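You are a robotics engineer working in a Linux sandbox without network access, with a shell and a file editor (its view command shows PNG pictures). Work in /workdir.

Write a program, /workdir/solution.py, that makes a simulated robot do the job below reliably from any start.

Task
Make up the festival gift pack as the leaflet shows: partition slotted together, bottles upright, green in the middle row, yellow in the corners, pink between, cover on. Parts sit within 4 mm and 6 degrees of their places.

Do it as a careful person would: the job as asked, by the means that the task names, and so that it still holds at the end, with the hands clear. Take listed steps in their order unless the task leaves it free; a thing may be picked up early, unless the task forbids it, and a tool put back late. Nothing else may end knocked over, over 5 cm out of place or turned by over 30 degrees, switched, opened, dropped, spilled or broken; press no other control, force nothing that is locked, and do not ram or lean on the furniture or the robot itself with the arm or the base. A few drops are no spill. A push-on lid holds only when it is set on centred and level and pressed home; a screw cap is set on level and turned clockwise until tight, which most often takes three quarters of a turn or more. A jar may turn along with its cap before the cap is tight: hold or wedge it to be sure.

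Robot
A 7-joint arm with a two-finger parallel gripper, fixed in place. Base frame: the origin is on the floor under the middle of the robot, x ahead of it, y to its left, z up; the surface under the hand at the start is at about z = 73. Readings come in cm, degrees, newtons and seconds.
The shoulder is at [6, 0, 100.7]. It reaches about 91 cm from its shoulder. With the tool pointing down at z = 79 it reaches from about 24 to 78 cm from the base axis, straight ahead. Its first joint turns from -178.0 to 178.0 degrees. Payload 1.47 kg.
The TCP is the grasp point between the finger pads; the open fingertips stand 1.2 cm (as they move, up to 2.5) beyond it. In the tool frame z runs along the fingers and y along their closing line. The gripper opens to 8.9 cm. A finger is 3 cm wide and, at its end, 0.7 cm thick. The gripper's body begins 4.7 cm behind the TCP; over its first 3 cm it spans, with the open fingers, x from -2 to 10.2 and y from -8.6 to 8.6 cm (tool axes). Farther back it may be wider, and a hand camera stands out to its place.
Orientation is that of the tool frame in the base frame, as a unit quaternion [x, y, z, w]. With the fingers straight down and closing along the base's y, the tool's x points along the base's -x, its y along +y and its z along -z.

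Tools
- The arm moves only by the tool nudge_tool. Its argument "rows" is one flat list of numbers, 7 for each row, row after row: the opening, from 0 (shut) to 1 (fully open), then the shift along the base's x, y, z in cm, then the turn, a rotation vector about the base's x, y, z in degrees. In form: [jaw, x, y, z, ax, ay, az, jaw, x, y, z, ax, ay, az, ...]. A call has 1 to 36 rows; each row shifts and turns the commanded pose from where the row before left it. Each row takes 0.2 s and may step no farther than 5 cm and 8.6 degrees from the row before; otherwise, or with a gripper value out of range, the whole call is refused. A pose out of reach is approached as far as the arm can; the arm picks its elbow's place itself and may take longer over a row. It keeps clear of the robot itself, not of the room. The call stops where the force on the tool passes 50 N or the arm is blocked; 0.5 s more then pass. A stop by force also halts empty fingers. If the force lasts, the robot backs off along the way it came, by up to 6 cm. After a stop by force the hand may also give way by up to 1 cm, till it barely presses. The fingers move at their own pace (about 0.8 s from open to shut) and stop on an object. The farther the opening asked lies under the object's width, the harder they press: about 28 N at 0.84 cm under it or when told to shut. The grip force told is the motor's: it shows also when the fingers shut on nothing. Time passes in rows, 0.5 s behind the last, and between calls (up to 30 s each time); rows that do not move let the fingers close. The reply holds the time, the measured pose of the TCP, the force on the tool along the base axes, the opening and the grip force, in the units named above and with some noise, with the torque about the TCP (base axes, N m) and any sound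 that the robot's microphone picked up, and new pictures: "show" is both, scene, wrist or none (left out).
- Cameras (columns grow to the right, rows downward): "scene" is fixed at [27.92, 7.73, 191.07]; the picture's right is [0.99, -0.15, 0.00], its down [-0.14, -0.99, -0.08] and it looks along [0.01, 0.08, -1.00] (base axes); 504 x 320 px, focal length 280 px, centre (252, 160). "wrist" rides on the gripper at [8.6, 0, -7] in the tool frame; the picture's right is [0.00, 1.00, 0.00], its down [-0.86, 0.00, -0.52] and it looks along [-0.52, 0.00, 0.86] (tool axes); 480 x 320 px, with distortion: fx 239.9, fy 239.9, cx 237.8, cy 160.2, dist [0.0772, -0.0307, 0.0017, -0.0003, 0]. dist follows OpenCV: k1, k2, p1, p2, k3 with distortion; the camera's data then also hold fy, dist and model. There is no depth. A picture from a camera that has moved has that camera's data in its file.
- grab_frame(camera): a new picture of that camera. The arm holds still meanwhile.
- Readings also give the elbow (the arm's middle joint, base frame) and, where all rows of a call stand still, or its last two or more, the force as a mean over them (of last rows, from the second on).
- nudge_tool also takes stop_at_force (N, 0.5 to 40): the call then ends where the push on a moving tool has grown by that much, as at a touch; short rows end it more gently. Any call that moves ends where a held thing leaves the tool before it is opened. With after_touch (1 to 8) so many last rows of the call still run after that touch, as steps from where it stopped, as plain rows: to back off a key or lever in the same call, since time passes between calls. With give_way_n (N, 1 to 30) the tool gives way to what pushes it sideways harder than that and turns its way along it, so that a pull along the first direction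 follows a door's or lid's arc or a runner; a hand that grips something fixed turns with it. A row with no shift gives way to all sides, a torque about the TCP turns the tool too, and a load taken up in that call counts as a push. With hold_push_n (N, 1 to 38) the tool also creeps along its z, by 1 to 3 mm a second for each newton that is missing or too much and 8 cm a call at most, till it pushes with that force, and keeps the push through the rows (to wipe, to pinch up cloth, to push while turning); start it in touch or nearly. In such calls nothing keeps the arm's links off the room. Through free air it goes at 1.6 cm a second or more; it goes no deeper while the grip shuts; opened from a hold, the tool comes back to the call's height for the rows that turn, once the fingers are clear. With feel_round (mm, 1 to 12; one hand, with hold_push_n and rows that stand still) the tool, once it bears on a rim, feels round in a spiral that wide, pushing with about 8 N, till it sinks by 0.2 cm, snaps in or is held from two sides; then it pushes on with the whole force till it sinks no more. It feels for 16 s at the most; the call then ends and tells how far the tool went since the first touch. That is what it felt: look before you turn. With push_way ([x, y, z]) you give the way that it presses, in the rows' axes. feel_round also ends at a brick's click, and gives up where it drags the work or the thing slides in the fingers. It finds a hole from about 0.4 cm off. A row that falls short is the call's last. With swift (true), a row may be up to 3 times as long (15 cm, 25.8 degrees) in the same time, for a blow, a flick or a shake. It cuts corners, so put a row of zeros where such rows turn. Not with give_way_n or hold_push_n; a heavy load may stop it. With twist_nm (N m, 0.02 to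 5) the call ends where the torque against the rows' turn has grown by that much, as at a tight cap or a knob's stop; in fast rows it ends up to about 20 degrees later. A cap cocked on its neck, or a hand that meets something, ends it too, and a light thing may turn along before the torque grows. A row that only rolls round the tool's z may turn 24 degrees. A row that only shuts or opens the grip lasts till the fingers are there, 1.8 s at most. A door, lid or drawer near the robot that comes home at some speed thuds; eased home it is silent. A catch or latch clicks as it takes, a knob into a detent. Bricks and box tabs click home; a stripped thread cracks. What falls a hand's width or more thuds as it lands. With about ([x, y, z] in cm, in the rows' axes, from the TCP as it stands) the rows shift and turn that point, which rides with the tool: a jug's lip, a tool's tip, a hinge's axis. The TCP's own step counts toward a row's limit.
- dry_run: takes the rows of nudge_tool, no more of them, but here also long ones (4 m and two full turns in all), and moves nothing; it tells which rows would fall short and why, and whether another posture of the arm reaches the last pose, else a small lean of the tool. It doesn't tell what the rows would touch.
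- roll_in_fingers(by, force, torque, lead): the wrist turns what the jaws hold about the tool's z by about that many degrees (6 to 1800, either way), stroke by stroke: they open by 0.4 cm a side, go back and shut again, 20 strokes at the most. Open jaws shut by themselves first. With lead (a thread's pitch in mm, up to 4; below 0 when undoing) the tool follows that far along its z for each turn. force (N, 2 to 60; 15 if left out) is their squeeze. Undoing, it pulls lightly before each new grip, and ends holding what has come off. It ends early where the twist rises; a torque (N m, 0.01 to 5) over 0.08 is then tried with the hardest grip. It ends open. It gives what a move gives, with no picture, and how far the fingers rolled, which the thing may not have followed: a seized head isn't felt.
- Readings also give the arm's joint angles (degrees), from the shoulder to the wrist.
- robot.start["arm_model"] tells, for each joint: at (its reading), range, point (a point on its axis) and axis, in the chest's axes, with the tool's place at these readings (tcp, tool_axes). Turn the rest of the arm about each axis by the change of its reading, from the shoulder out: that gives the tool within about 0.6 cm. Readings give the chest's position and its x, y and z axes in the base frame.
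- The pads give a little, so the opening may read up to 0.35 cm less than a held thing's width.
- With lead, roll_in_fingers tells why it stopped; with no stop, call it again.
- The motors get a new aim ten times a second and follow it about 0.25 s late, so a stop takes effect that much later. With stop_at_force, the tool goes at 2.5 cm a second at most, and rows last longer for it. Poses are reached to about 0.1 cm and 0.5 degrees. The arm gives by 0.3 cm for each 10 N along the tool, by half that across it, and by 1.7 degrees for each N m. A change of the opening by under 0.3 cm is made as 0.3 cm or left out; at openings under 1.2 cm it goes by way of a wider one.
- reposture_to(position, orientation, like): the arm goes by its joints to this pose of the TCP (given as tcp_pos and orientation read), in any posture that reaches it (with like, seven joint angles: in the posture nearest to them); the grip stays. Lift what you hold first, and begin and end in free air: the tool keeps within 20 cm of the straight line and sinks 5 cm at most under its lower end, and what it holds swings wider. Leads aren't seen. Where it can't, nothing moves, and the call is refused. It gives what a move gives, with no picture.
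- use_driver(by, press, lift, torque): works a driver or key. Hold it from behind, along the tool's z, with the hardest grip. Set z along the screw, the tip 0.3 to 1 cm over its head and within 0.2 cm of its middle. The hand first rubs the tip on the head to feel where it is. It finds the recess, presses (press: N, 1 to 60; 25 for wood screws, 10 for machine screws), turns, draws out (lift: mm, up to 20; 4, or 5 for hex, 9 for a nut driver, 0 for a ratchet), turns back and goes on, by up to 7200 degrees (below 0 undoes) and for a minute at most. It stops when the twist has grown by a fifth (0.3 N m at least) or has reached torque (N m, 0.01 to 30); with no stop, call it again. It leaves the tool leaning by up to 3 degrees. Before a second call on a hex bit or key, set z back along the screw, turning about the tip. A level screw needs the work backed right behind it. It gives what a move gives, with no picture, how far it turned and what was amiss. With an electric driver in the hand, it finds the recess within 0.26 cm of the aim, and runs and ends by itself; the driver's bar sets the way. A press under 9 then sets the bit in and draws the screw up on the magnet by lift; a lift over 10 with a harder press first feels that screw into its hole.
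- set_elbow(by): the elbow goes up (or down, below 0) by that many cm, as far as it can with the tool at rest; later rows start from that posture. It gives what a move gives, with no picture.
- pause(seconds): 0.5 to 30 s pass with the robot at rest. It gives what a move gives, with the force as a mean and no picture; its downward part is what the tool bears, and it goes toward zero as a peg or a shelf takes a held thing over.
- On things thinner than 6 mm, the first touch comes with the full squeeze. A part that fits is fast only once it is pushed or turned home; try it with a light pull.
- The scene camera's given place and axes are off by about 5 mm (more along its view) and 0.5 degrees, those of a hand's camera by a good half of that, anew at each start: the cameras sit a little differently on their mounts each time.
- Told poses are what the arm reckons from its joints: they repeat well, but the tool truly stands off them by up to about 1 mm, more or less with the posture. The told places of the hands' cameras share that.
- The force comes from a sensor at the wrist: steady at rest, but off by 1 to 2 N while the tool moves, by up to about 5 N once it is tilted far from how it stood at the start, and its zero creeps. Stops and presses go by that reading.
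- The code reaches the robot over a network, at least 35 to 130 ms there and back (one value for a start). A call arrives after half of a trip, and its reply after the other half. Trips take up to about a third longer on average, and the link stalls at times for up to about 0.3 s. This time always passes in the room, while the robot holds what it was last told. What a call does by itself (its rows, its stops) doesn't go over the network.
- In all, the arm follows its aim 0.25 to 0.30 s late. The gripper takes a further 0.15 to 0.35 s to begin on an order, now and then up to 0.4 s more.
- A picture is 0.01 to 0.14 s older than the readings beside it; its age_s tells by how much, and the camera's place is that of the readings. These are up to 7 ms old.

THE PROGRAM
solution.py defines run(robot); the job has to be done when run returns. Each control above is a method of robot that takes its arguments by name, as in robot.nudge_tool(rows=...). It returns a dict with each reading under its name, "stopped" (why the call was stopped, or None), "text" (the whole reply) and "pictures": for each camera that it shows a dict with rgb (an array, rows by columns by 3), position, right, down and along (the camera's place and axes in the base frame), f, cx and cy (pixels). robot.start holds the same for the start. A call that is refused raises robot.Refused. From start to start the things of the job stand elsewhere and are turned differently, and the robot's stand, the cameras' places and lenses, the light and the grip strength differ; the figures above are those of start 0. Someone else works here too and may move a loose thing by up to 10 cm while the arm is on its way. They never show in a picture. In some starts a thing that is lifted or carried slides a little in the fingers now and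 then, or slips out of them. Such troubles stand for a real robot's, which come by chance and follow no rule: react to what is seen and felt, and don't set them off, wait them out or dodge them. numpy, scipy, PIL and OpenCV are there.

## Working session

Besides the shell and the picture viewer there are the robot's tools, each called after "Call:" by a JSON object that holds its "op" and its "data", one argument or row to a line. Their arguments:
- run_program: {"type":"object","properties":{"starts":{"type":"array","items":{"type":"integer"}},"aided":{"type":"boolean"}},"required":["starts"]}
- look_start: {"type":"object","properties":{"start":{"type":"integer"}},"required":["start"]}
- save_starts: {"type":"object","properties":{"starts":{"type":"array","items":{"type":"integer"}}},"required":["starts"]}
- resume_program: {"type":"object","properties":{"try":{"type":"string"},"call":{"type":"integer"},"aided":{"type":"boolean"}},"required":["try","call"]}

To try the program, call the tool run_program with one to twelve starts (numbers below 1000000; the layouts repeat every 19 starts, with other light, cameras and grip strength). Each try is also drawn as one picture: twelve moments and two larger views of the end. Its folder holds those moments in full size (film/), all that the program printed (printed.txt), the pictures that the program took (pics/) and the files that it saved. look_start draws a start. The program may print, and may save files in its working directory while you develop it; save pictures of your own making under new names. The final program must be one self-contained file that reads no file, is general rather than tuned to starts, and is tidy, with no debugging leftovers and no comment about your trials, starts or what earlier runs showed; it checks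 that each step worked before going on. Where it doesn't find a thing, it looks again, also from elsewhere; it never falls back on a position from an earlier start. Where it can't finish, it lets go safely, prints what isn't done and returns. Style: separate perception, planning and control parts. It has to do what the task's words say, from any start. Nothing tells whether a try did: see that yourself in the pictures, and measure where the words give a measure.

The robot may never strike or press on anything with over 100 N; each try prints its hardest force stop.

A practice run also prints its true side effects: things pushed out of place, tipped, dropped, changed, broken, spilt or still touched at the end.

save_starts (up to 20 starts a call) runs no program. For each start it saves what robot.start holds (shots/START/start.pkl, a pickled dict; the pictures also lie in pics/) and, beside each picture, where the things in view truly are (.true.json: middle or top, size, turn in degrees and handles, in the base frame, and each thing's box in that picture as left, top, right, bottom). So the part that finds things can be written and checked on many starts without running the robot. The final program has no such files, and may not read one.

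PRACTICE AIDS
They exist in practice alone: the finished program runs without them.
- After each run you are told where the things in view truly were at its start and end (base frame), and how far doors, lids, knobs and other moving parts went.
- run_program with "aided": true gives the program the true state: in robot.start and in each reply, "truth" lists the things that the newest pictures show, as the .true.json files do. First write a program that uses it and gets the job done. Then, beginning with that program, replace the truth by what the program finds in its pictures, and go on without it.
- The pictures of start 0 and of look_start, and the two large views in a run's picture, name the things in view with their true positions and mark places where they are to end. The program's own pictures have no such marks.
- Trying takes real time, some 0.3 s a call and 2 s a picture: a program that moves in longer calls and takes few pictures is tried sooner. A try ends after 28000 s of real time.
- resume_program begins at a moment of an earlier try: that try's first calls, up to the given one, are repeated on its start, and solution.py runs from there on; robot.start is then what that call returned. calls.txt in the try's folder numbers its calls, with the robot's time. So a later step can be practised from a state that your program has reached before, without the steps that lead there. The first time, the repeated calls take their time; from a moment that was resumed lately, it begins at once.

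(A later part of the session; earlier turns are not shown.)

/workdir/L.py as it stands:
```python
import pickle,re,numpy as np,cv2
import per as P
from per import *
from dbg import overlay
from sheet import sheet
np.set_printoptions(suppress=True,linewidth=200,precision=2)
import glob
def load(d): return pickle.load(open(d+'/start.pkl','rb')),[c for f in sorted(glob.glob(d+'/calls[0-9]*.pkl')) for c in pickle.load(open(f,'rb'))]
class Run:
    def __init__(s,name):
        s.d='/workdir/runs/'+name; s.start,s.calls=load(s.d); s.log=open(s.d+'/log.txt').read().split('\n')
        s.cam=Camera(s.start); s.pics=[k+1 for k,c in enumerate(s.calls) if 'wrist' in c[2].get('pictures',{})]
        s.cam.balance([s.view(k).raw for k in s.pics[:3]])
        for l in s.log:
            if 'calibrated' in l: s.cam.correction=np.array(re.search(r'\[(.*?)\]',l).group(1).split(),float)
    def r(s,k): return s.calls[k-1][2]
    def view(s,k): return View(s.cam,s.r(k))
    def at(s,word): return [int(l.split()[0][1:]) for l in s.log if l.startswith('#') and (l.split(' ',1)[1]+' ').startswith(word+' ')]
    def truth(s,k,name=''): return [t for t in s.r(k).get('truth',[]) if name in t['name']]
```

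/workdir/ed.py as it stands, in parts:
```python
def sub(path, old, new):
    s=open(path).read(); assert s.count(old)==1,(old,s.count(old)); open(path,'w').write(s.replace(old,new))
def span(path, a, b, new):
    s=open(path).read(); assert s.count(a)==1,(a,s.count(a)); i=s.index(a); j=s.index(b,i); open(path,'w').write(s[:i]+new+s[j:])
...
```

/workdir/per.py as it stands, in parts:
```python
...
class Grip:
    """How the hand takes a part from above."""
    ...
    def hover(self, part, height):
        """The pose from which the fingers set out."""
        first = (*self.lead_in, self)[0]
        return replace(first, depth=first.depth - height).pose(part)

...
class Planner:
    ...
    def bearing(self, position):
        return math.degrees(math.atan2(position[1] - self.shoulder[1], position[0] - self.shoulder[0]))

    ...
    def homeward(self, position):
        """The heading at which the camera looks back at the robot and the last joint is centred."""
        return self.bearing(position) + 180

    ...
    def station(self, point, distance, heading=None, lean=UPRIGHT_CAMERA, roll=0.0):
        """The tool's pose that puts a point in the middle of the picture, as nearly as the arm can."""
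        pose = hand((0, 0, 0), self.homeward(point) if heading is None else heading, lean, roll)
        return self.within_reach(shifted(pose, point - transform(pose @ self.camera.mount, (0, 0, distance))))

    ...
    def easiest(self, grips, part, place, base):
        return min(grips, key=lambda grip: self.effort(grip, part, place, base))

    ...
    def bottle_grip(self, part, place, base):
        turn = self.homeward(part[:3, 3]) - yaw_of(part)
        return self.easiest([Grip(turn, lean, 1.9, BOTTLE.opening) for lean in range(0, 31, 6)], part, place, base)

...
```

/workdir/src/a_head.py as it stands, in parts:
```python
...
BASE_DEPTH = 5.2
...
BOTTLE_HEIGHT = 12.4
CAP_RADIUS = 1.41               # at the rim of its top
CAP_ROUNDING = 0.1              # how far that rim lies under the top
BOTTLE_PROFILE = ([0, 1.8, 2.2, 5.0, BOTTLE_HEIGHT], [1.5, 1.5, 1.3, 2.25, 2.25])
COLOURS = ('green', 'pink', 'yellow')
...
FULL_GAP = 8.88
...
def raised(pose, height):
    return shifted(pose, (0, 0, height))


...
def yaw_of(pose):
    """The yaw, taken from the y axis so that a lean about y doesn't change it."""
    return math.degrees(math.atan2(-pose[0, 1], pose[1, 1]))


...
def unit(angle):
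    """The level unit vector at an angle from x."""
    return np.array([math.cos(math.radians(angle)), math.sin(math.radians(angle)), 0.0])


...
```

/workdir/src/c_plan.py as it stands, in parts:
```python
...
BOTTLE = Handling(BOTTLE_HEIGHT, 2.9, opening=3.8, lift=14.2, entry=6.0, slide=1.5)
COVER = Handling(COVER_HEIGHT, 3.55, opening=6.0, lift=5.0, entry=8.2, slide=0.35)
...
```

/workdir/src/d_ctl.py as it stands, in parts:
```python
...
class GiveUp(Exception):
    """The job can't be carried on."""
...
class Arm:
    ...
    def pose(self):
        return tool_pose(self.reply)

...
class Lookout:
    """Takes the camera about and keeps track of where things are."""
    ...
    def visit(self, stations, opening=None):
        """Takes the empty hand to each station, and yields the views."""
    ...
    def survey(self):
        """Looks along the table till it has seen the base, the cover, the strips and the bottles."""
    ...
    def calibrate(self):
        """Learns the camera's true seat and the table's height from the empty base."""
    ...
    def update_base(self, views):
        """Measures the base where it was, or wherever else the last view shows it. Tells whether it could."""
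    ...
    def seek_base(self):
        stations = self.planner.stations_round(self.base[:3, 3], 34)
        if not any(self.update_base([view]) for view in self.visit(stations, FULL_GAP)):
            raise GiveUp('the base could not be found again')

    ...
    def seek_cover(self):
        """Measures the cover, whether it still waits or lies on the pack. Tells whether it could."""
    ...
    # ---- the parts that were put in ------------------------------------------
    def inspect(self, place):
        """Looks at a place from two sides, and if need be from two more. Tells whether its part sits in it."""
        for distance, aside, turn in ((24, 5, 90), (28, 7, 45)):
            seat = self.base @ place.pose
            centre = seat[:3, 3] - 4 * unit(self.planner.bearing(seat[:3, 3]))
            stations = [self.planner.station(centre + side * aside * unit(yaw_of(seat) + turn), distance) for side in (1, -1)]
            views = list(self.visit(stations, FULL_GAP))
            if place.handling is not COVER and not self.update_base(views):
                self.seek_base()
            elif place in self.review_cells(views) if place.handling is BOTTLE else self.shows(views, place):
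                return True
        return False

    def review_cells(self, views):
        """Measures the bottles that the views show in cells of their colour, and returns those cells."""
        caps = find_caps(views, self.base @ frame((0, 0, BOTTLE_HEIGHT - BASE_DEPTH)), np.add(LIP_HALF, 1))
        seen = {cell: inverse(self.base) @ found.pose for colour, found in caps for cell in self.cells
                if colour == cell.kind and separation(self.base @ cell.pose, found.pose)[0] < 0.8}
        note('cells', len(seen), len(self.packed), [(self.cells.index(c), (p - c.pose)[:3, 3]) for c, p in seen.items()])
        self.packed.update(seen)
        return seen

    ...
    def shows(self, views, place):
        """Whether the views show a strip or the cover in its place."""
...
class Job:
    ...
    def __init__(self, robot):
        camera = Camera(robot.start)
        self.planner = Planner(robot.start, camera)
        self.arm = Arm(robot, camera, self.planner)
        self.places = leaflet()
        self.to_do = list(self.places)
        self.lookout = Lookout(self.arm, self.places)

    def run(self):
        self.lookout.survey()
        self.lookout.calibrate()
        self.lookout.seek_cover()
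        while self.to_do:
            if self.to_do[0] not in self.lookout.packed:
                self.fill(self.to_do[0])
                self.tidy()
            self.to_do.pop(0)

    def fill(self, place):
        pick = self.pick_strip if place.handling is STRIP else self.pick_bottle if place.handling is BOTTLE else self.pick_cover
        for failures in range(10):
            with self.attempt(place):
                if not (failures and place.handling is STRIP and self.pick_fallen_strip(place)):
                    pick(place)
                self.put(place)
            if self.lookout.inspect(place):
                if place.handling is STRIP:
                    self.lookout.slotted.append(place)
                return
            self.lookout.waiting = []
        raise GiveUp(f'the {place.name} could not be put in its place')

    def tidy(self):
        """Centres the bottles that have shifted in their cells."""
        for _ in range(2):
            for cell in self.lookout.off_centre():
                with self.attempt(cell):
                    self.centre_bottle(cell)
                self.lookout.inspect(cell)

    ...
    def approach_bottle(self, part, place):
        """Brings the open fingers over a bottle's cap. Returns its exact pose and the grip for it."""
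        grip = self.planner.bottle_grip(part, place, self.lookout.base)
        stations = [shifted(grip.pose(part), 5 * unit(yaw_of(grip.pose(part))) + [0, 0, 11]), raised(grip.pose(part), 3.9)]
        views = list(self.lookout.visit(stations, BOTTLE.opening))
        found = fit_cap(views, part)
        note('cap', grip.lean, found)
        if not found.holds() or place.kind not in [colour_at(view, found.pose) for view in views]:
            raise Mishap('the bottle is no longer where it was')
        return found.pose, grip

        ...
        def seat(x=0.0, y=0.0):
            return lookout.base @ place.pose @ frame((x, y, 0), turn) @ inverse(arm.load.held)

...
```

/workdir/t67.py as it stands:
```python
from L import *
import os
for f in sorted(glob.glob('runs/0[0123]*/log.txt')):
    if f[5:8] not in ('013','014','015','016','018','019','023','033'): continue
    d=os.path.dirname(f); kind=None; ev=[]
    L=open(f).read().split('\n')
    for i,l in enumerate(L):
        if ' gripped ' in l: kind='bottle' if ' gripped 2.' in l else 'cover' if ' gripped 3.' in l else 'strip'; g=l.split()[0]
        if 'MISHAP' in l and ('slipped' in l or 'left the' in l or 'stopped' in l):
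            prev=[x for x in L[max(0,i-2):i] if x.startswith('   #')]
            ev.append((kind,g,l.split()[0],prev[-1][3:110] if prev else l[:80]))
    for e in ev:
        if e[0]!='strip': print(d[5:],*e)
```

```bash
cd /workdir; cat src/b_see.py
```

```text
# =============================================================================
# Perception: the wrist camera
# =============================================================================
def tool_pose(reply):
    return frame(reply['tcp_pos'], turn=Rotation.from_quat(reply['orientation']))


def camera_axes(picture):
    return Rotation.from_matrix(np.column_stack([picture[k] for k in ('right', 'down', 'along')]))


def past_bottles(eye, points, bottles):
    """Which lines of sight miss all of the bottles."""
    depths = np.linspace(0, BOTTLE_HEIGHT, 14)
    radii = np.interp(depths, *BOTTLE_PROFILE) + 0.2
    rays = points - eye
    clear = np.ones(len(points), bool)
    for bottle in bottles:
        axis = transform(bottle, np.outer(-depths, [0, 0, 1]))
        share = (axis[:, 2, None] - eye[2]) / np.minimum(rays[:, 2], -0.01)
        miss = np.linalg.norm(eye[:2] + share[..., None] * rays[:, :2] - axis[:, None, :2], axis=2)
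        clear &= ~((miss < radii[:, None]) & (share > 0) & (share < 1.02)).any(0)
    return clear


def past_ribbon(eye, points, cover):
    """Which lines of sight miss the ribbon and the knob on the cover's top."""
    eye, points = transform(inverse(cover), eye), transform(inverse(cover), points)
    hits = np.abs(eye[:2] + (points - eye)[:, :2] * eye[2] / np.maximum(eye[2] - points[:, 2:], 0.01))
    return (hits.min(1) > RIBBON_HALF_WIDTH + 0.15) & (np.hypot(*hits.T) > KNOB_RADIUS + 1.0)


class Camera:
    """The wrist camera: its lens, its seat on the hand and its colour balance."""

    def __init__(self, reply):
        picture = reply['pictures']['wrist']
        self.height, self.width = picture['rgb'].shape[:2]
        self.focal = np.array([picture['f'], picture.get('fy', picture['f'])], float)
        self.centre = np.array([picture['cx'], picture['cy']], float) - 0.5
        self.distortion = np.array(picture.get('dist', np.zeros(5)), float)
        self.told_mount = inverse(tool_pose(reply)) @ frame(picture['position'], turn=camera_axes(picture))
        self.correction = np.zeros(6)
        self.gain = np.ones(3)
        self.balance([picture['rgb']])

    @property
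    def mount(self):
        return self.told_mount @ small_move(self.correction)

    def balance(self, images):
        """Sets the gains so that the room's greys come out as an even 0.5."""
        pixels = np.vstack([cv2.blur(image, (5, 5))[::4, ::4].reshape(-1, 3) for image in images]).astype(float)
        pixels = pixels[pixels.sum(1) >= np.median(pixels.sum(1))] + 1
        tint = np.log(pixels / pixels.mean(1, keepdims=True))
        off_grey = np.abs(tint - np.median(tint, 0)).sum(1)
        self.gain = 0.5 / np.median(pixels[off_grey <= np.median(off_grey)], 0)

    def pixels(self, points):
        """Where points, given in the camera's frame, fall in the picture."""
        depth = np.maximum(points[..., 2], 1e-3)
        x, y = np.clip(points[..., 0] / depth, -1.4, 1.4), np.clip(points[..., 1] / depth, -1.1, 1.1)
        k1, k2, p1, p2, k3 = self.distortion
        r2 = x * x + y * y
        radial = 1 + r2 * (k1 + r2 * (k2 + r2 * k3))
        bent = np.stack([x * radial + 2 * p1 * x * y + p2 * (r2 + 2 * x * x),
                         y * radial + p1 * (r2 + 2 * y * y) + 2 * p2 * x * y], -1)
        return bent * self.focal + self.centre


class View:
    """One wrist picture with the pose that it was taken from."""

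    def __init__(self, camera, reply):
        picture = reply['pictures']['wrist']
        self.camera = camera
        self.raw = picture['rgb']
        self.gap = reply['finger_gap']
        self.tool = frame(reply['tcp_pos'], turn=camera_axes(picture) * rotation_of(camera.told_mount).inv())
        self.bottles = []       # poses of the bottles that may be in the line of sight
        self.cover = None       # pose of the cover, if the view goes through it

    @property
    def rgb(self):
        return (self.raw * self.camera.gain).astype(np.float32)

    @property
    def eye(self):
        return self.tool @ self.camera.mount

    def project(self, points):
        return self.camera.pixels(transform(inverse(self.eye), points))

    def rays(self, pixels):
        """The lines of sight through pixels, in the base's axes."""
        camera = self.camera
        flat = cv2.undistortPoints(((pixels - camera.centre) / camera.focal).reshape(-1, 1, 2), np.eye(3), camera.distortion)
        return np.insert(flat.reshape(pixels.shape), 2, 1, axis=-1) @ self.eye[:3, :3].T

    def clear_pixels(self):
        """The mask of the pixels that show the room and not the fingers."""
        mask = np.zeros(self.raw.shape[:2], np.uint8)
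        mask[2:-2, 2:-2] = 1
        inner = self.gap / 2 - 0.15
        tip = np.interp(self.gap, [4.0, FULL_GAP], [FINGERTIP, 1.2]) + 0.15
        to_camera = inverse(self.camera.mount)
        for side in (1, -1):
            for levels in (((tip, 1.1), (tip - 3.5, 1.7)), ((tip - 3.5, 1.9), (-5.0, 4.5))):
                corners = [(x, side * y, z) for z, thick in levels for x in (-1.7, 1.7) for y in (inner, inner + thick)]
                hull = cv2.convexHull(self.camera.pixels(transform(to_camera, corners)).astype(np.int32))
                cv2.fillConvexPoly(mask, hull, 0)
        return mask

    def sees(self, points):
        """Which points are in the picture and hidden by nothing that is known."""
        uv = self.project(points)
        seen = map_coordinates(self.clear_pixels(), [uv[:, 1], uv[:, 0]], order=0) > 0
        seen &= past_bottles(self.eye[:3, 3], points, self.bottles)
        if self.cover is not None:
            seen &= past_ribbon(self.eye[:3, 3], points, self.cover)
        return seen

    def plan(self, plane, half, step):
        """The picture laid out on a plane's x-y rectangle, and the mask of what it covers."""
        xs, ys = (np.arange(-round(h / step), round(h / step) + 1) * step for h in half)
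        grid = np.stack([*np.meshgrid(xs, ys), np.zeros((len(ys), len(xs)))], -1)
        u, v = np.moveaxis(self.project(transform(plane, grid)).astype(np.float32), -1, 0)
        image = cv2.remap(self.rgb, u, v, cv2.INTER_LINEAR, borderMode=cv2.BORDER_REPLICATE)
        return image, cv2.remap(self.clear_pixels(), u, v, cv2.INTER_NEAREST) > 0

    def footprint(self, z):
        """A level plane and half sizes that take in most of what the picture shows at a height."""
        eye = self.eye
        height = eye[2, 3] - z
        rays = np.array([[x, y, 1] for x in (-1, 1) for y in (-0.67, 0.67)]) @ eye[:3, :3].T
        plane = frame((*eye[:2, 3], z), yaw_of(self.tool))
        corners = (rays * height / np.maximum(-rays[:, 2:], 0.6)) @ plane[:3, :3]
        low, high = corners.min(0)[:2], corners.max(0)[:2]
        return plane @ frame((*(low + high) / 2, 0)), (high - low) / 2


# =============================================================================
# Perception: fitting a part's outline to the edges in the pictures
# =============================================================================
def brightness(rgb):
    return rgb.mean(-1)


def goldness(rgb):
    return rgb[..., 1] - rgb[..., 2]


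def yellowness(rgb):
    return (rgb[..., 0] + rgb[..., 1]) / 2 - rgb[..., 2]


@dataclass
class Edges:
    """Points on a part's outline, with the outward normal and the tangent at each."""
    points: np.ndarray
    normals: np.ndarray
    tangents: np.ndarray

    @staticmethod
    def level(rows):
        points, normals = (np.array(column, float) for column in zip(*rows))
        return Edges(points, normals, np.cross(normals, [0, 0, 1]))

    def only(self, chosen):
        return Edges(self.points[chosen], self.normals[chosen], self.tangents[chosen])


@dataclass
class BaseShape:
    """Both outlines of the gold lip, as far as the packed bottles leave them in sight."""
    bottles: list

    @staticmethod
    def feature(rgb):
        return goldness(rgb)

    def edges(self, eye):
        rows = []
        for side in range(4):
            out, along = unit(90 * side), unit(90 * side + 90)
            half, length = LIP_HALF[side % 2], LIP_HALF[1 - side % 2]
            section = LIP_SECTION + [half, 0]
            slopes = (section[:, 0] - eye @ out) / (eye[2] - section[:, 1])
            for (reach, z), sign in ((section[slopes.argmax()], 1), (section[slopes.argmin()], -1)):
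                for t in np.arange(-length + 0.7, length - 0.6, 0.5):
                    at_rib = side % 2 == 0 and abs(abs(t) - PITCH / 2) < 1.3
                    if not (at_rib and sign < 0):
                        rows.append((out * reach + along * t + [0, 0, z], out * sign))
        edges = Edges.level(rows)
        return edges.only(past_bottles(eye, edges.points, self.bottles))


class CoverShape:
    """The ribbon's cross on the cover's top."""

    @staticmethod
    def feature(rgb):
        return yellowness(rgb)

    @staticmethod
    def edges(eye):
        rows = []
        for arm in range(4):
            out, across = unit(90 * arm), unit(90 * arm + 90)
            for t in np.arange(3.0, COVER_HALF[arm % 2] - 0.4, 0.4):
                rows += [(out * t + across * side * RIBBON_HALF_WIDTH, across * side) for side in (1, -1)]
            if eye @ out < COVER_HALF[arm % 2] - 1.0:
                rows += [(out * COVER_HALF[arm % 2] + across * t, out) for t in (-0.6, -0.2, 0.2, 0.6)]
        return Edges.level(rows)


@dataclass
class StripShape:
    """The bright upper edge of a strip."""
    kind: str

    @staticmethod
    def feature(rgb):
        return brightness(rgb)

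    def edges(self, eye):
        rows = []
        for start, end in STRIP_TOPS[self.kind]:
            for x in np.arange(start + 0.3, end - 0.2, 0.4):
                rows += [((x, side * STRIP_THICKNESS / 2, 0), (0, side, 0)) for side in (1, -1)]
            for y in (-0.05, 0, 0.05):
                rows += [((start, y, 0), (-1, 0, 0)), ((end, y, 0), (1, 0, 0))]
        return Edges.level(rows)


@dataclass
class CapShape:
    """The rim of a cap's top, or those of several caps."""
    centres: tuple = ((0, 0, 0),)

    @staticmethod
    def feature(rgb):
        return rgb

    def edges(self, eye):
        return Edges.level([(centre + CAP_RADIUS * unit(angle) - [0, 0, CAP_ROUNDING], unit(angle))
                            for centre in self.centres for angle in range(0, 360, 6)])


@dataclass
class Trace:
    """Where a picture shows the edges that a pose predicts."""
    view: View
    sought: Edges               # in the part's frame
    found: Edges
    pixels: np.ndarray
    across: np.ndarray          # unit normals in the picture

    def errors(self, pose):
        return ((self.view.project(transform(pose, self.found.points)) - self.pixels) * self.across).sum(1)


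def sample(image, uv):
    """A grey or colour image's values between its pixels."""
    if image.ndim == 3:
        return np.stack([sample(channel, uv) for channel in np.moveaxis(image, -1, 0)], -1)
    return map_coordinates(image, [uv[..., 1], uv[..., 0]], order=1, mode='nearest')


def trace(view, shape, pose, reach):
    """Seeks, within reach of each outline point, where the shape's feature falls off or its own colour ends."""
    eye = view.eye[:3, 3]
    edges = shape.edges(transform(inverse(pose), eye))
    edges = edges.only(view.sees(transform(pose, edges.points)))
    points = edges.points
    if not len(points):
        return Trace(view, edges, edges, np.zeros((0, 2)), np.zeros((0, 2)))
    uv, ahead, outside = (view.project(transform(pose, points + 0.05 * d)) for d in (0, edges.tangents, edges.normals))
    across = (ahead - uv)[:, ::-1] * [1, -1]
    across *= np.sign(((outside - uv) * across).sum(1))[:, None] / (np.linalg.norm(across, axis=1)[:, None] + 1e-9)
    limit = np.maximum(1.5, reach * view.camera.focal[0] / np.linalg.norm(transform(pose, points) - eye, axis=1))
    steps = np.arange(-limit.max() - 2.5, limit.max() + 2.6, 0.25)
    line = uv[:, None] + steps[None, :, None] * across[:, None]
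    feature = shape.feature(view.rgb)
    beside = across[:, None, ::-1] * [0.7, -0.7]
    profile = np.mean([sample(feature, line + k * beside) for k in (-1, 0, 1)], 0)
    if profile.ndim == 3:
        inside = profile[:, :4].mean(1, keepdims=True)
        change = np.linalg.norm(profile - inside, axis=2) / (np.linalg.norm(inside, axis=2) + 0.05)
        profile = -0.5 * np.tanh(change / 0.5)
    fall = -4 * gaussian_filter1d(profile, 2.5, axis=1, order=1)
    best = np.where(np.abs(steps) <= limit[:, None], fall, -1).argmax(1)
    before, peak, after = (fall[np.arange(len(best)), best + k] for k in (-1, 0, 1))
    found = (peak > 0.008) & (peak >= before) & (peak >= after)
    offset = steps[best] + 0.125 * (before - after) / np.minimum(before - 2 * peak + after, -1e-9)
    return Trace(view, edges, edges.only(found), (uv + offset[:, None] * across)[found], across[found])


@dataclass
class Fit:
    """A fitted pose and how well the pictures bear it out."""
    pose: np.ndarray
    support: float              # the share of the outline in sight that lies on an edge, in x or y, whichever is worse
    matches: int
    doubt: np.ndarray           # the standard error of each of the six coordinates

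    def holds(self, support=0.55, matches=25):
        return self.support > support and self.matches > matches


def fit(views, shape, pose, slack, reaches=(0.6, 0.3, 0.15)):
    """Moves a pose onto the edges; slack tells how free each of its own six coordinates is."""
    slack = np.array(slack, float)
    free = slack > 0
    move = np.zeros(6)

    def moved(values):
        move[free] = values
        return pose @ small_move(move)

    def errors(values):
        return np.hstack([t.errors(moved(values)) for t in traces] + [0.3 * values / slack[free]])

    values = np.zeros(free.sum())
    for reach in reaches:
        traces = [trace(view, shape, moved(values), reach) for view in views]
        result = least_squares(errors, values, loss='cauchy', f_scale=max(0.5, 2.5 * reach), x_scale=slack[free])
        values = result.x
    matched = np.vstack([t.found.normals for t in traces])[np.abs(result.fun[:-len(values)]) < 0.9, :2]
    sought = np.vstack([t.sought.normals for t in traces])[:, :2]
    support = ((matched ** 2).sum(0) + 1) / ((sought ** 2).sum(0) + 1)
    doubt = np.zeros(6)
    doubt[free] = 0.5 * np.sqrt(np.diag(np.linalg.inv(result.jac.T @ result.jac + np.diag(0.25 / slack[free] ** 2))))
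    return Fit(moved(values), support[free[:2]].min(), len(matched), doubt)


def calibrate(camera, views, base):
    """Finds the camera's true seat, and the base's pose, from views all round the empty base."""
    shape = BaseShape([])

    def apply(values):
        camera.correction = values[:6]
        return base @ frame(values[6:9], values[9])

    def errors(values):
        pose = apply(values)
        return np.hstack([t.errors(pose) for t in traces] + [0.75 * values[:6]])

    values = np.r_[camera.correction, np.zeros(4)]
    own = [fit([view], shape, base, (1, 1, 1, 0.5, 0.5, 2), (1.0, 0.5, 0.25)) for view in views]
    traces = [trace(view, shape, f.pose, 0.15) for view, f in zip(views, own) if f.support > 0.5]
    for scale in (3.0, 0.5):
        values = least_squares(errors, values, loss='cauchy', f_scale=scale).x
    return fit(views, shape, apply(values), (1, 1, 1, 0, 0, 2), (0.15,))


# =============================================================================
# Perception: finding the parts
# =============================================================================
def top_hat(image, size):
    """What stands out as narrower than size pixels."""
    kernel = cv2.getStructuringElement(cv2.MORPH_ELLIPSE, (int(size) | 1, int(size) | 1))
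    return cv2.morphologyEx(image, cv2.MORPH_TOPHAT, kernel)


def stencil(pattern, radius, step, yaw):
    """A matched filter, turned by yaw, for a pattern that gives (weight, region) pairs over x and y."""
    ticks = np.arange(-round(radius / step), round(radius / step) + 1) * step
    u, v = np.meshgrid(ticks, ticks)
    c, s = unit(yaw)[:2]
    return sum(weight * region / region.sum() for weight, region in pattern(c * u + s * v, c * v - s * u))


def match(image, plane, step, pattern, radius, yaws, count=1, spacing=3.0):
    """The best places of a pattern in a plan, as (score, pose), best first."""
    scores = np.array([cv2.filter2D(image, -1, stencil(pattern, radius, step, yaw), borderType=cv2.BORDER_CONSTANT)
                       for yaw in yaws])
    best, turn = scores.max(0), scores.argmax(0)
    return [(score, plane @ frame((x, y, 0), yaws[turn[row, column]]))
            for score, x, y, row, column in peaks(best, step, count, spacing)]


def peaks(score, step, count, spacing):
    """The highest points of a score map, as (score, x, y, row, column)."""
    score, found = score.astype(np.float32), []
    for _ in range(count):
        _, value, _, (column, row) = cv2.minMaxLoc(score)
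        found.append((value, (column - score.shape[1] // 2) * step, (row - score.shape[0] // 2) * step, row, column))
        cv2.circle(score, (column, row), round(spacing / step), -1.0, -1)
    return found


def lip_pattern(x, y):
    outside = np.maximum(np.abs(x) - LIP_HALF[0], np.abs(y) - LIP_HALF[1]) - 0.3
    return [(1, np.abs(outside) < 0.35), (-1, np.abs(np.abs(outside) - 1.1) < 0.3)]


def ribbon_pattern(x, y):
    x, y = np.abs(x), np.abs(y)
    off = np.minimum(x, y)
    within = (x < COVER_HALF[0]) & (y < COVER_HALF[1])
    beyond = ~within & (x < COVER_HALF[0] + 2.5) & (y < COVER_HALF[1] + 2.5) & (off < RIBBON_HALF_WIDTH)
    return [(1, within & (off < RIBBON_HALF_WIDTH)), (-0.8, within & (off > 1.4) & (off < 2.4)), (-0.2, beyond)]


def rack_pattern(x, y):
    off = np.abs(wrap(y, STRIP_SPACING))
    within = (np.abs(x) < 7.5) & (np.abs(y) < 2.5 * STRIP_SPACING)
    return [(1, within & (off < 0.25)), (-1, within & (off > 0.55))]


def strip_pattern(kind):
    end = STRIP_TOPS[kind][-1][1]

    def pattern(x, y):
        on_top = np.any([(x > low) & (x < high) for low, high in STRIP_TOPS[kind]], 0)
        on_line = np.abs(y) < STRIP_THICKNESS / 2
        beside = on_top & (np.abs(np.abs(y) - 0.5) < 0.15)
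        past = [(-0.6, on_line & (side * x > end + 0.3) & (side * x < end + 2.0)) for side in (1, -1)]
        return [(1, on_line & on_top), (-1, beside)] + past
    return pattern


def find_base(view, z, yaw=0.0, bottles=()):
    """The base anywhere in a view, its lip at about height z and its ends nearest to yaw, or None."""
    step = 0.3
    plane, half = view.footprint(z)
    image, known = view.plan(plane, half, step)
    red, green, blue = np.moveaxis(cv2.GaussianBlur(image, (0, 0), 1.0), -1, 0)
    maroon = cv2.dilate(((red > 1.35 * green) & (blue > 0.85 * green)).astype(np.uint8), np.ones((7, 7), np.uint8))
    lip = np.clip(top_hat(goldness(image), 1.6 / step) / 0.12, 0, 1) * maroon * known
    for score, pose in match(lip, plane, step, lip_pattern, 15.0, np.arange(0, 180, 3.0), count=2):
        if score > 0.12:
            found = fit([view], BaseShape(bottles), nearest_way_round(pose, yaw), (1, 1, 0.5, 0, 0, 3), (0.8, 0.4, 0.15))
            if found.holds(matches=50) and found.doubt[:2].max() < 0.05:
                return found
    return None


def find_cover(view, z):
    """The cover anywhere in a view, its top at about height z, or None."""
    step = 0.3
    plane, half = view.footprint(z)
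    image, known = view.plan(plane, half, step)
    ribbon = np.clip(top_hat(goldness(image), 4.0 / step) / 0.15, 0, 1) * known
    for score, pose in match(ribbon, plane, step, ribbon_pattern, 14.5, np.arange(0, 180, 3.0), count=2):
        if score > 0.25:
            fits = [fit([view], CoverShape, pose @ frame(yaw=turn), (1, 1, 0.5, 0, 0, 3), (0.8, 0.4, 0.15))
                    for turn in (0, 90)]
            found = max(fits, key=lambda f: f.support)
            if found.holds(0.65, 70):
                return found
    return None


def strip_ridges(image, known, step):
    """How much each point of a plan looks like the narrow tan edge of a strip."""
    red, green, blue = np.moveaxis(cv2.GaussianBlur(image, (0, 0), 0.1 / step), -1, 0)
    tan = (red > 1.12 * blue) & (green > 1.03 * blue) & (red > green) & (red < 1.5 * green)
    grey = (red < 1.1 * blue) & (red > 0.25)
    return np.clip(top_hat(brightness(image) * np.where(grey, 0.5, 1).astype(np.float32), 0.9 / step) / 0.12, 0, 1) * tan * known


def find_rack(view, z):
    """The pose of the middle of the row of strips in a view, as (score, pose), or None."""
    step = 0.2
    plane, half = view.footprint(z)
    ridges = strip_ridges(*view.plan(plane, half, step), step)
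    (score, pose), = match(ridges, plane, step, rack_pattern, 9.6, np.arange(0, 180, 3.0))
    return (score, pose) if score > 0.5 else None


def find_strips(view, near, half, turn):
    """The standing strips round a pose, turned from it by up to turn, as (kind, pose)."""
    step = 0.1
    ridges = strip_ridges(*view.plan(near, np.add(half, 12.5), step), step)
    yaws = np.arange(-turn, turn + 0.1, 1.5)
    guesses = [(score, kind, pose) for kind in STRIP_TOPS
               for score, pose in match(ridges, near, step, strip_pattern(kind), 12.5, yaws, count=12, spacing=1.5)]
    strips = []
    for score, kind, pose in sorted(guesses, key=lambda guess: -guess[0]):
        offsets = [transform(inverse(other), pose[:3, 3]) for _, other in strips]
        if score > 0.3 and not any(abs(y) < 0.9 and abs(x) < 15 for x, y, _ in offsets):
            strips.append((kind, pose))
    return strips


def colour_masks(rgb):
    """Where an image has each of the bottles' colours, in the order of COLOURS."""
    red, green, blue = np.moveaxis(rgb, -1, 0)
    return np.array([(green > 1.2 * red) & (green > 1.1 * blue),
                     (red > 1.3 * green) & (blue > 1.1 * green),
                     (green > 1.85 * blue) & (red > green) & (red < 1.5 * green)]) & (rgb.max(-1) > 0.12)


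def cap_scores(view, plane, half, step):
    """For each point of a plan, how well a plain disc of a cap's size fits there: a map for each colour."""
    image, known = view.plan(plane, half, step)
    image = cv2.GaussianBlur(image, (0, 0), 0.08 / step)
    size = round(1.4 / step) | 1
    middle = cv2.blur(image, (size, size))
    level = np.linalg.norm(middle, axis=-1) + 0.05

    def difference(offset):
        shift = np.float32([[1, 0, -offset[0] / step], [0, 1, -offset[1] / step]])
        there = cv2.warpAffine(image, shift, known.shape[::-1], borderMode=cv2.BORDER_REPLICATE)
        return np.linalg.norm(there - middle, axis=-1) / level

    def evidence(out):
        inside, outside = difference(out * (CAP_RADIUS - 0.42)), difference(out * (CAP_RADIUS + 0.33))
        return np.clip(outside / 0.15, 0, 1) - np.clip(inside / 0.2 - 0.4, 0, 1)

    whole = cv2.erode(known.astype(np.uint8), np.ones((2 * size, 2 * size), np.uint8))
    return np.mean([evidence(unit(angle)) for angle in range(0, 360, 20)], 0) * whole * colour_masks(middle)


def find_caps(views, plane, half):
    """The caps near a plane's height, as (colour, Fit). Of several views, at least two have to show each."""
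    step = 0.15
    maps = [cap_scores(view, plane, half, step) for view in views]
    slack = (1, 1, 0.5 if len(views) > 1 else 0, 0, 0, 0)
    caps = []
    for colour, scores in zip(COLOURS, zip(*maps)):
        widened = [(cv2.dilate(score, np.ones((5, 5), np.uint8)) + score) / 2 for score in scores]
        for score, x, y, _, _ in peaks(np.sort(widened, 0)[-2:].min(0), step, 8, 2.5):
            if score > 0.6:
                found = fit(views, CapShape(), plane @ frame((x, y, 0)), slack, (0.3, 0.15))
                if found.holds():
                    caps.append((colour, found))
    return caps


def fit_cap(views, guess):
    """The best fit of one cap, from starts all round a guess."""
    starts = [guess] + [shifted(guess, 0.5 * unit(angle)) for angle in range(0, 360, 60)]
    return max((fit(views, CapShape(), start, (0.5, 0.5, 0.5, 0, 0, 0), (0.4, 0.2, 0.1)) for start in starts),
               key=lambda found: found.support)


def colour_at(view, pose):
    """Which of the bottles' colours a view shows at a pose, or None."""
    masks = colour_masks(view.plan(pose, (0.6, 0.6), 0.15)[0].mean((0, 1)))
    return COLOURS[masks.argmax()] if masks.any() else None
```

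```bash
cd /workdir; sed -i "s/if e\[0\]!='strip': print/if e[0]=='strip' or e[0]=='cover': print/" t67.py; python t67.py | cut -c1-140; ls -d runs/0{13,14,15,16,18,19,23,33}_* | wc -l; cat src/b_stray.py
```

```text
015_start10 strip #72 #73 #73 t=186.5 [3.21, 50.84, 86.99] gap 0.0 stop=stopped in row 6: the held thing left the tool; the commande 
015_start10 strip #87 #88 #88 t=217.6 [3.64, 45.15, 94.93] gap 0.0 stop=stopped in row 14: the held thing left the tool; the command 
015_start12 cover #335 #341 #341 t=915.9 [36.21, 46.55, 90.5] gap 4.77 stop=stopped in row 1: the force on the tool passed its limit at
015_start5 strip #77 #78 #78 t=192.0 [10.83, 57.16, 87.89] gap 0.0 stop=stopped in row 7: the held thing left the tool; the commande
015_start5 strip #92 #93 #93 t=221.1 [12.4, 58.86, 87.46] gap 0.0 stop=stopped in row 6: the held thing left the tool; the commande 
016_start13 strip #72 #73 #73 t=179.6 [5.92, 62.95, 88.1] gap 0.0 stop=stopped in row 7: the held thing left the tool; the commande [
016_start9 strip #21 #22 #22 t=60.6 [8.1, 62.85, 86.9] gap 0.0 stop=stopped in row 6: the held thing left the tool; the commande []
019_start33 strip #21 #22 #22 t=57.9 [6.65, 68.46, 87.65] gap 0.0 stop=stopped in row 7: the held thing left the tool; the commande [
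023_start36 strip #43 #44 #44 t=113.5 [11.54, 54.09, 87.19] gap 0.0 stop=stopped in row 6: the held thing left the tool; the commande
023_start39 strip #88 #90 #90 t=229.7 [24.81, 53.51, 94.83] gap 0.0 stop=stopped in row 13: the held thing left the tool; the command
023_start9 strip #62 #63 #63 t=159.3 [3.43, 57.83, 87.98] gap 0.0 stop=stopped in row 7: the held thing left the tool; the commande 
033_start44 strip #65 #66 #66 t=157.4 [1.33, 51.77, 87.02] gap 0.0 stop=stopped in row 6: the held thing left the tool; the commande 
033_start51 strip #49 #50 #50 t=120.6 [11.22, 67.29, 88.68] gap 0.0 stop=stopped in row 8: the held thing left the tool; the commande
65
# =============================================================================
# Perception: finding a strip that has fallen, whichever way it lies
# =============================================================================
def likeness(colour, other, scale=0.4):
    return 1 / (1 + ((colour - other) ** 2).sum(-1) / scale ** 2)


class CardMap:
    """A view's colours, and how much each of its pixels looks like the strips' card."""

    def __init__(self, view):
        image = cv2.GaussianBlur(view.rgb, (0, 0), 0.7)
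        red, green, blue = np.moveaxis(cv2.blur(image, (3, 3)) + 0.01, -1, 0)
        card = np.clip(1.8 - np.hypot((green / red - 0.865) / 0.04, (blue / red - 0.67) / 0.09), 0, 1)
        self.view, self.eye = view, view.eye[:3, 3]
        self.layers = np.dstack([np.log(image + 0.03), card, view.clear_pixels()]).astype(np.float32)

    def at(self, points):
        """The colour at each point of a table of points, how like card it is, and whether it is in sight."""
        parts = np.array_split(self.view.project(points).astype(np.float32), len(points) // 30000 + 1)
        values = np.vstack([cv2.remap(self.layers, uv, None, cv2.INTER_LINEAR) for uv in parts])
        return values[..., :3], values[..., 3] * values[..., 4], values[..., 4]

    def borders(self, inside, outside, own=None):
        """For pairs of points, how clearly the first is on card, of a strip's own colour, and the second off it."""
        (colour, card, _), (other, _, seen) = self.at(inside), self.at(outside)
        return card * seen * (1 - likeness(colour, other, 0.15)) * (1 if own is None else likeness(colour, own))

    def segments(self):
        """The straight edges beside card, as pairs of lines of sight."""
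        red, _, blue, _, _ = np.moveaxis(self.layers, -1, 0)
        images = [np.clip(image, 0, 255).astype(np.uint8) for image in (255 + 110 * red, 50 + 300 * (red - blue))]
        ends = np.vstack([cv2.createLineSegmentDetector().detect(image)[0] for image in images]).reshape(-1, 2, 2)
        near = cv2.dilate(self.layers[..., 3], np.ones((5, 5), np.uint8)) * self.layers[..., 4]
        return self.view.rays(ends[(np.linalg.norm(ends[:, 0] - ends[:, 1], axis=1) > 16) & (sample(near, ends.mean(1)) > 0.5)])


def line_scores(maps, lines):
    """How well the views bear out that card ends at each of some lines in space."""
    along = lines[:, 1] - lines[:, 0]
    points = lines[:, :1] + np.linspace(0.1, 0.9, 6)[:, None] * along[:, None]
    scores = []
    for seen in maps:
        aside = 0.15 * normalised(np.cross(along, lines[:, 0] - seen.eye))[:, None]
        scores.append(np.max([seen.borders(points - side * aside, points + side * aside).mean(1) for side in (1, -1)], 0))
    return np.sort(scores, 0)[1:].mean(0)


def card_lines(maps, table):
    """The straight edges of card over the table, as pairs of points."""
    segments = [seen.segments() for seen in maps]
    planes = np.vstack([np.c_[np.cross(rays[:, 0], rays[:, 1]), -np.cross(rays[:, 0], rays[:, 1]) @ seen.eye]
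                        for seen, rays in zip(maps, segments)])
    best = []
    for seen, rays in ((seen, rays) for seen, own in zip(maps, segments) for rays in own):
        lines = seen.eye - (planes @ np.r_[seen.eye, 1] / (rays @ planes[:, :3].T + 1e-12)).T[..., None] * rays
        along = lines[:, 1] - lines[:, 0]
        length = np.linalg.norm(along, axis=1)
        lines = lines[(np.abs(lines[..., 2] - table - 6) < 6.5).all(1) & (length < 21.5) & (np.abs(along[:, 2]) < 0.6 * length)]
        if len(lines):
            scores = line_scores(maps, lines)
            best.append((scores.max() * np.linalg.norm(rays[0] - rays[1]) ** 0.5, lines[scores.argmax()]))
    kept = []
    for _, line in sorted(best, key=lambda entry: -entry[0]):
        if all(np.linalg.norm(np.cross(line - a, normalised(b - a)), axis=1).max() > 0.45 for a, b in kept):
            kept.append(line)
    return kept[:80]


def strips_along(line, kind, table):
    """All poses of a strip over the table that have the line on one of their long edges."""
    along = normalised(line[1] - line[0])
    across = normalised(np.cross([0, 0, 1], along))
    pose = frame(line.mean(0), turn=Rotation.from_matrix(np.column_stack([along, across, np.cross(along, across)])))
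    room = max(0.0, STRIP_LENGTH[kind] - np.linalg.norm(line[1] - line[0])) / 2 + 0.3
    moves = small_moves(np.array([(x, 0, 0, roll, 0, 0) for x in np.arange(-room, room, 0.35) for roll in range(-120, 121, 12)]))
    poses = np.vstack([pose @ moves, pose @ moves @ frame((0, 0, STRIP_HEIGHT))])
    return poses[np.minimum(poses[:, 2, 3], poses[:, 2, 3] - STRIP_HEIGHT * poses[:, 2, 2]) > table - 0.5]


def face_outline(kind):
    """Points round a strip's face with their outward normals, as groups: top, bottom, ends and slots."""
    half, slots = STRIP_LENGTH[kind] / 2, STRIP_SLOTS[kind]
    xs = [x for x in np.linspace(0.8 - half, half - 0.8, 10) if all(abs(x - slot) > 0.6 for slot, _ in slots)]
    groups = [[((x, 0, 3 * side), (0, 0, side)) for x in xs] for side in (1, -1)]
    groups.append([((side * half, 0, z), (side, 0, 0)) for side in (1, -1) for z in (-2, -0.7, 0.7, 2)])
    groups.append([((x - side * 0.23, 0, z + dz), (side, 0, 0)) for x, z in slots for side in (1, -1) for dz in (-0.9, 0, 0.9)])
    return [(np.array(group)[:, 0] - [0, 0, STRIP_HEIGHT / 2], np.array(group)[:, 1]) for group in groups]


def strip_scores(maps, kind, poses, margin):
    """How well the views bear out each pose: a plain face of card that ends within a margin of the outline."""
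    axes, scores = poses[:, :3, :3].transpose(0, 2, 1), []
    outline = face_outline(kind)
    within = np.vstack([outline[0][0] - [0, 0, depth] for depth in (0.7, 2.0, 3.3)])
    for seen in maps:
        facing = np.sign(((seen.eye - poses[:, :3, 3]) * axes[:, 1]).sum(1, keepdims=True))
        face = (poses[:, :3, 3] + facing * axes[:, 1] * STRIP_THICKNESS / 2)[:, None]
        colour, card, _ = seen.at(face + within @ axes)
        own = np.median(colour, 1, keepdims=True)
        groups = [seen.borders(*(face + (points + side * margin * normals) @ axes for side in (-1, 1)), own).mean(1)
                  for points, normals in outline]
        scores.append(np.sqrt(groups).mean(0) ** 2 * (card * likeness(colour, own)).mean(1))
    return np.sort(scores, 0)[-3:].mean(0)


def polish_strip(maps, kind, pose):
    """The best pose near a guess, by a random search that narrows down, as (score, pose)."""
    middle, random = frame((0, 0, -STRIP_HEIGHT / 2)), np.random.default_rng(0)
    mean, spread = np.zeros(6), np.diag([0.4, 0.4, 0.4, 10, 2.5, 2.5]) ** 2
    for margin in np.linspace(0.35, 0.18, 8):
        moves = random.multivariate_normal(mean, spread, 250)
        best = moves[np.argsort(strip_scores(maps, kind, pose @ middle @ small_moves(moves) @ inverse(middle), margin))[-20:]]
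        mean, spread = best.mean(0), 0.3 * spread + 0.8 * np.cov(best.T)
    pose = pose @ middle @ small_move(mean) @ inverse(middle)
    return strip_scores(maps, kind, pose[None], 0.25)[0], pose


def find_fallen_strips(views, kind, table):
    """The likeliest poses of a strip in several views, as (score, pose), best first."""
    maps = [CardMap(view) for view in views]
    candidates = []
    for line in card_lines(maps, table):
        poses = strips_along(line, kind, table)
        if len(poses):
            scores = strip_scores(maps, kind, poses, 0.3)
            candidates += [(scores[k], poses[k]) for k in scores.argsort()[-50:]]
    if not candidates:
        return []
    (scores, poses), found = map(np.array, zip(*candidates)), []
    middles = poses[:, :3, 3] - poses[:, :3, 2] * STRIP_HEIGHT / 2
    for _ in range(10):
        best = scores.argmax()
        found.append(polish_strip(maps, kind, poses[best]))
        scores[(np.linalg.norm(middles - middles[best], axis=1) < 1.5) & (poses[:, :3, 2] @ poses[best, :3, 2] > 0.8)] = 0
    return sorted(found, key=lambda entry: -entry[0])


def measure_strip(views, kind, guess):
    """A fallen strip's score and exact pose, or None for the pose. An upright strip shows its upper edge best."""
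    score, pose = polish_strip([CardMap(view) for view in views], kind, guess)
    edge = fit(views, StripShape(kind), pose, (0, 0.2, 0.3, 0, 1, 1), (0.3, 0.15))
    note('measured', score, roll_of(pose), transform(pose, (0, 0, -3)), pose, edge)
    if abs(roll_of(pose)) < 60 and edge.holds(0.4 if score > 0.4 else 0.55) and score > 0.15:
        ends = fit(views, StripShape(kind), edge.pose, (0.3, 0, 0, 0, 0, 0), (0.3, 0.15))
        note('ends', ends, (inverse(edge.pose) @ ends.pose)[0, 3])
        return score, ends.pose if ends.holds() else edge.pose
    return score, pose if score > 0.4 else None


def sort_rack(views, rack):
    """The strips that stand properly in the rack and those that stand askew, each as (kind, pose)."""
    standing, askew = [], []
    for kind, pose in find_strips(views[0], rack, (6, 6), 6):
        found = fit(views, StripShape(kind), pose, (0, 0.3, 0.5, 0, 2, 2), (0.5, 0.3, 0.15))
        note('rack', kind, found)
        level = abs(found.pose[2, 3] - rack[2, 3]) < 0.35 and tilt_of(found.pose) < 2.0
        (standing if found.holds() and level else askew).append((kind, found.pose))
    return standing, askew


def is_another(score, pose, known):
    """Whether a strip is none of those known: no long edge of it lies on an upper edge of theirs, or it clearly leans."""
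    if score > 0.45 and abs(roll_of(pose)) > 15:
        return True
    edges = [[(x, 0, z) for x in (-6, 6)] for z in (0, -STRIP_HEIGHT)]
    return not any((np.linalg.norm(transform(inverse(other) @ pose, edges)[..., 1:], axis=2) < 0.5).all(1).any() for other in known)
```

```bash
cd /workdir; cat > /tmp/e.py <<'E'
from ed import *
sub(C,"""        turn = self.homeward(part[:3, 3]) - yaw_of(part)
        return self.easiest([Grip(turn, lean, 1.9, BOTTLE.opening)""","""        \"\"\"The fingertips stay above the cap's lower edge, where they could catch as they open.\"\"\"
        turn = self.homeward(part[:3, 3]) - yaw_of(part)
        return self.easiest([Grip(turn, lean, CAP_HEIGHT - 0.25, BOTTLE.opening)""")
sub(A,"""CAP_RADIUS = 1.41 ""","""CAP_HEIGHT = 1.8
CAP_RADIUS = 1.41 """)
sub(A,"BOTTLE_PROFILE = ([0, 1.8, 2.2,","BOTTLE_PROFILE = ([0, CAP_HEIGHT, 2.2,")
sub(D,"raised(grip.pose(part), 3.9)]","grip.hover(part, 3.55)]")
span(D,"    def inspect(self, place):","    def review_cells(",'''    def views_of(self, seat, distance, aside, turn=90):
        """Two views of a pose in the pack, from either side."""
        centre = seat[:3, 3] - 4 * unit(self.planner.bearing(seat[:3, 3]))
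        stations = [self.planner.station(centre + side * aside * unit(yaw_of(seat) + turn), distance) for side in (1, -1)]
        return list(self.visit(stations, FULL_GAP))

    def inspect(self, place):
        """Looks at a place from two sides, and if need be from two more. Tells whether its part sits in it."""
        for distance, aside, turn in ((24, 5, 90), (28, 7, 45)):
            views = self.views_of(self.base @ place.pose, distance, aside, turn)
            if place.handling is not COVER and not self.update_base(views):
                self.seek_base()
            elif place in self.review_cells(views) if place.handling is BOTTLE else self.shows(views, place):
                return True
        self.packed.pop(place, None)
        return False

    def review_pack(self):
        """Looks over all of the cells once more."""
        views = self.views_of(raised(self.base, BOTTLE_HEIGHT - BASE_DEPTH), 27, 4)
        seen = self.review_cells(views) if self.update_base(views) else {}
        for cell in self.cells:
            if cell not in seen:
                self.inspect(cell)

''')
span(D,"        self.to_do = list(self.places)","    def fill(",'''        self.lookout = Lookout(self.arm, self.places)

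    @property
    def to_do(self):
        return [place for place in self.places if place not in self.lookout.slotted and place not in self.lookout.packed]

    def run(self):
        *contents, cover = self.places
        self.lookout.survey()
        self.lookout.calibrate()
        self.lookout.seek_cover()
        for _ in range(3):
            for place in contents:
                if place in self.to_do:
                    self.fill(place)
                    self.tidy()
            self.lookout.review_pack()
            self.tidy()
            if self.to_do == [cover]:
                self.fill(cover)
                return
        raise GiveUp('the bottles do not stay in their cells')

''')
E
cat ed.py; python /tmp/e.py 2>&1 | tail -3 || true; PYTHONPATH=. python /tmp/e.py; diff src/d_ctl.py src_v3b/d_ctl.py | head -100; cat src/x_exp.py
```

```text
def sub(path, old, new):
    s=open(path).read(); assert s.count(old)==1,(old,s.count(old)); open(path,'w').write(s.replace(old,new))
def span(path, a, b, new):
    s=open(path).read(); assert s.count(a)==1,(a,s.count(a)); i=s.index(a); j=s.index(b,i); open(path,'w').write(s[:i]+new+s[j:])
A='src/a_head.py'; B='src/b_see.py'; C='src/c_plan.py'; D='src/d_ctl.py'
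394,399d393
<     def views_of(self, seat, distance, aside, turn=90):
<         """Two views of a pose in the pack, from either side."""
<         centre = seat[:3, 3] - 4 * unit(self.planner.bearing(seat[:3, 3]))
<         stations = [self.planner.station(centre + side * aside * unit(yaw_of(seat) + turn), distance) for side in (1, -1)]
<         return list(self.visit(stations, FULL_GAP))
< 
403c397,400
<             views = self.views_of(self.base @ place.pose, distance, aside, turn)
---
>             seat = self.base @ place.pose
>             centre = seat[:3, 3] - 4 * unit(self.planner.bearing(seat[:3, 3]))
>             stations = [self.planner.station(centre + side * aside * unit(yaw_of(seat) + turn), distance) for side in (1, -1)]
>             views = list(self.visit(stations, FULL_GAP))
408d404
<         self.packed.pop(place, None)
411,418d406
<     def review_pack(self):
<         """Looks over all of the cells once more."""
<         views = self.views_of(raised(self.base, BOTTLE_HEIGHT - BASE_DEPTH), 27, 4)
<         seen = self.review_cells(views) if self.update_base(views) else {}
<         for cell in self.cells:
<             if cell not in seen:
<                 self.inspect(cell)
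< 
454a443
>         self.to_do = list(self.places)
457,460d445
<     @property
<     def to_do(self):
<         return [place for place in self.places if place not in self.lookout.slotted and place not in self.lookout.packed]
< 
462d446
<         *contents, cover = self.places
466,476c450,454
<         for _ in range(3):
<             for place in contents:
<                 if place in self.to_do:
<                     self.fill(place)
<                     self.tidy()
<             self.lookout.review_pack()
<             self.tidy()
<             if self.to_do == [cover]:
<                 self.fill(cover)
<                 return
<         raise GiveUp('the bottles do not stay in their cells')
---
>         while self.to_do:
>             if self.to_do[0] not in self.lookout.packed:
>                 self.fill(self.to_do[0])
>                 self.tidy()
>             self.to_do.pop(0)
531c509
<         stations = [shifted(grip.pose(part), 5 * unit(yaw_of(grip.pose(part))) + [0, 0, 11]), grip.hover(part, 3.55)]
---
>         stations = [shifted(grip.pose(part), 5 * unit(yaw_of(grip.pose(part))) + [0, 0, 11]), raised(grip.pose(part), 3.9)]
    def run(s):
        DROP.update(strip=1.0, early=0.6)
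        L = s.lookout
        L.survey(); L.calibrate(); L.seek_cover()
        while s.to_do[0].handling is STRIP:
            s.fill(s.to_do[0]); s.to_do.pop(0)
    def pick_fallen_strip(s, place):
        note('TRUTH', [(t['name'][:5], t['centre'], t['yaw'], t['tilt']) for t in s.arm.reply['truth'] if t['tilt'] > 4.5 and 'eaflet' not in t['name']])
        return super().pick_fallen_strip(place)Traceback (most recent call last):
  File "/tmp/e.py", line 2, in <module>
    sub(C,"""        turn = self.homeward(part[:3, 3]) - yaw_of(part)
    ~~~^^^^^^^^^^^^^^^^^^^^^^^^^^^^^^^^^^^^^^^^^^^^^^^^^^^^^^^^^^^^^^
            return self.easiest([Grip(turn, lean, 1.9, BOTTLE.opening)""","""        \"\"\"The fingertips stay above the cap's lower edge, where they could catch as they open.\"\"\"
            ^^^^^^^^^^^^^^^^^^^^^^^^^^^^^^^^^^^^^^^^^^^^^^^^^^^^^^^^^^^^^^^^^^^^^^^^^^^^^^^^^^^^^^^^^^^^^^^^^^^^^^^^^^^^^^^^^^^^^^^^^^^^^^^^^^^^^^^^^^^^^^^^^^^^^^^^^^^^^^^^^^^^^^^^^
            turn = self.homeward(part[:3, 3]) - yaw_of(part)
            ^^^^^^^^^^^^^^^^^^^^^^^^^^^^^^^^^^^^^^^^^^^^^^^^
            return self.easiest([Grip(turn, lean, CAP_HEIGHT - 0.25, BOTTLE.opening)""")
            ^^^^^^^^^^^^^^^^^^^^^^^^^^^^^^^^^^^^^^^^^^^^^^^^^^^^^^^^^^^^^^^^^^^^^^^^^^^^
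  File "/workdir/ed.py", line 2, in sub
    s=open(path).read(); assert s.count(old)==1,(old,s.count(old)); open(path,'w').write(s.replace(old,new))
                                ^^^^^^^^^^^^^^^
AssertionError: ('        turn = self.homeward(part[:3, 3]) - yaw_of(part)\n        return self.easiest([Grip(turn, lean, 1.9, BOTTLE.opening)', 0)
```

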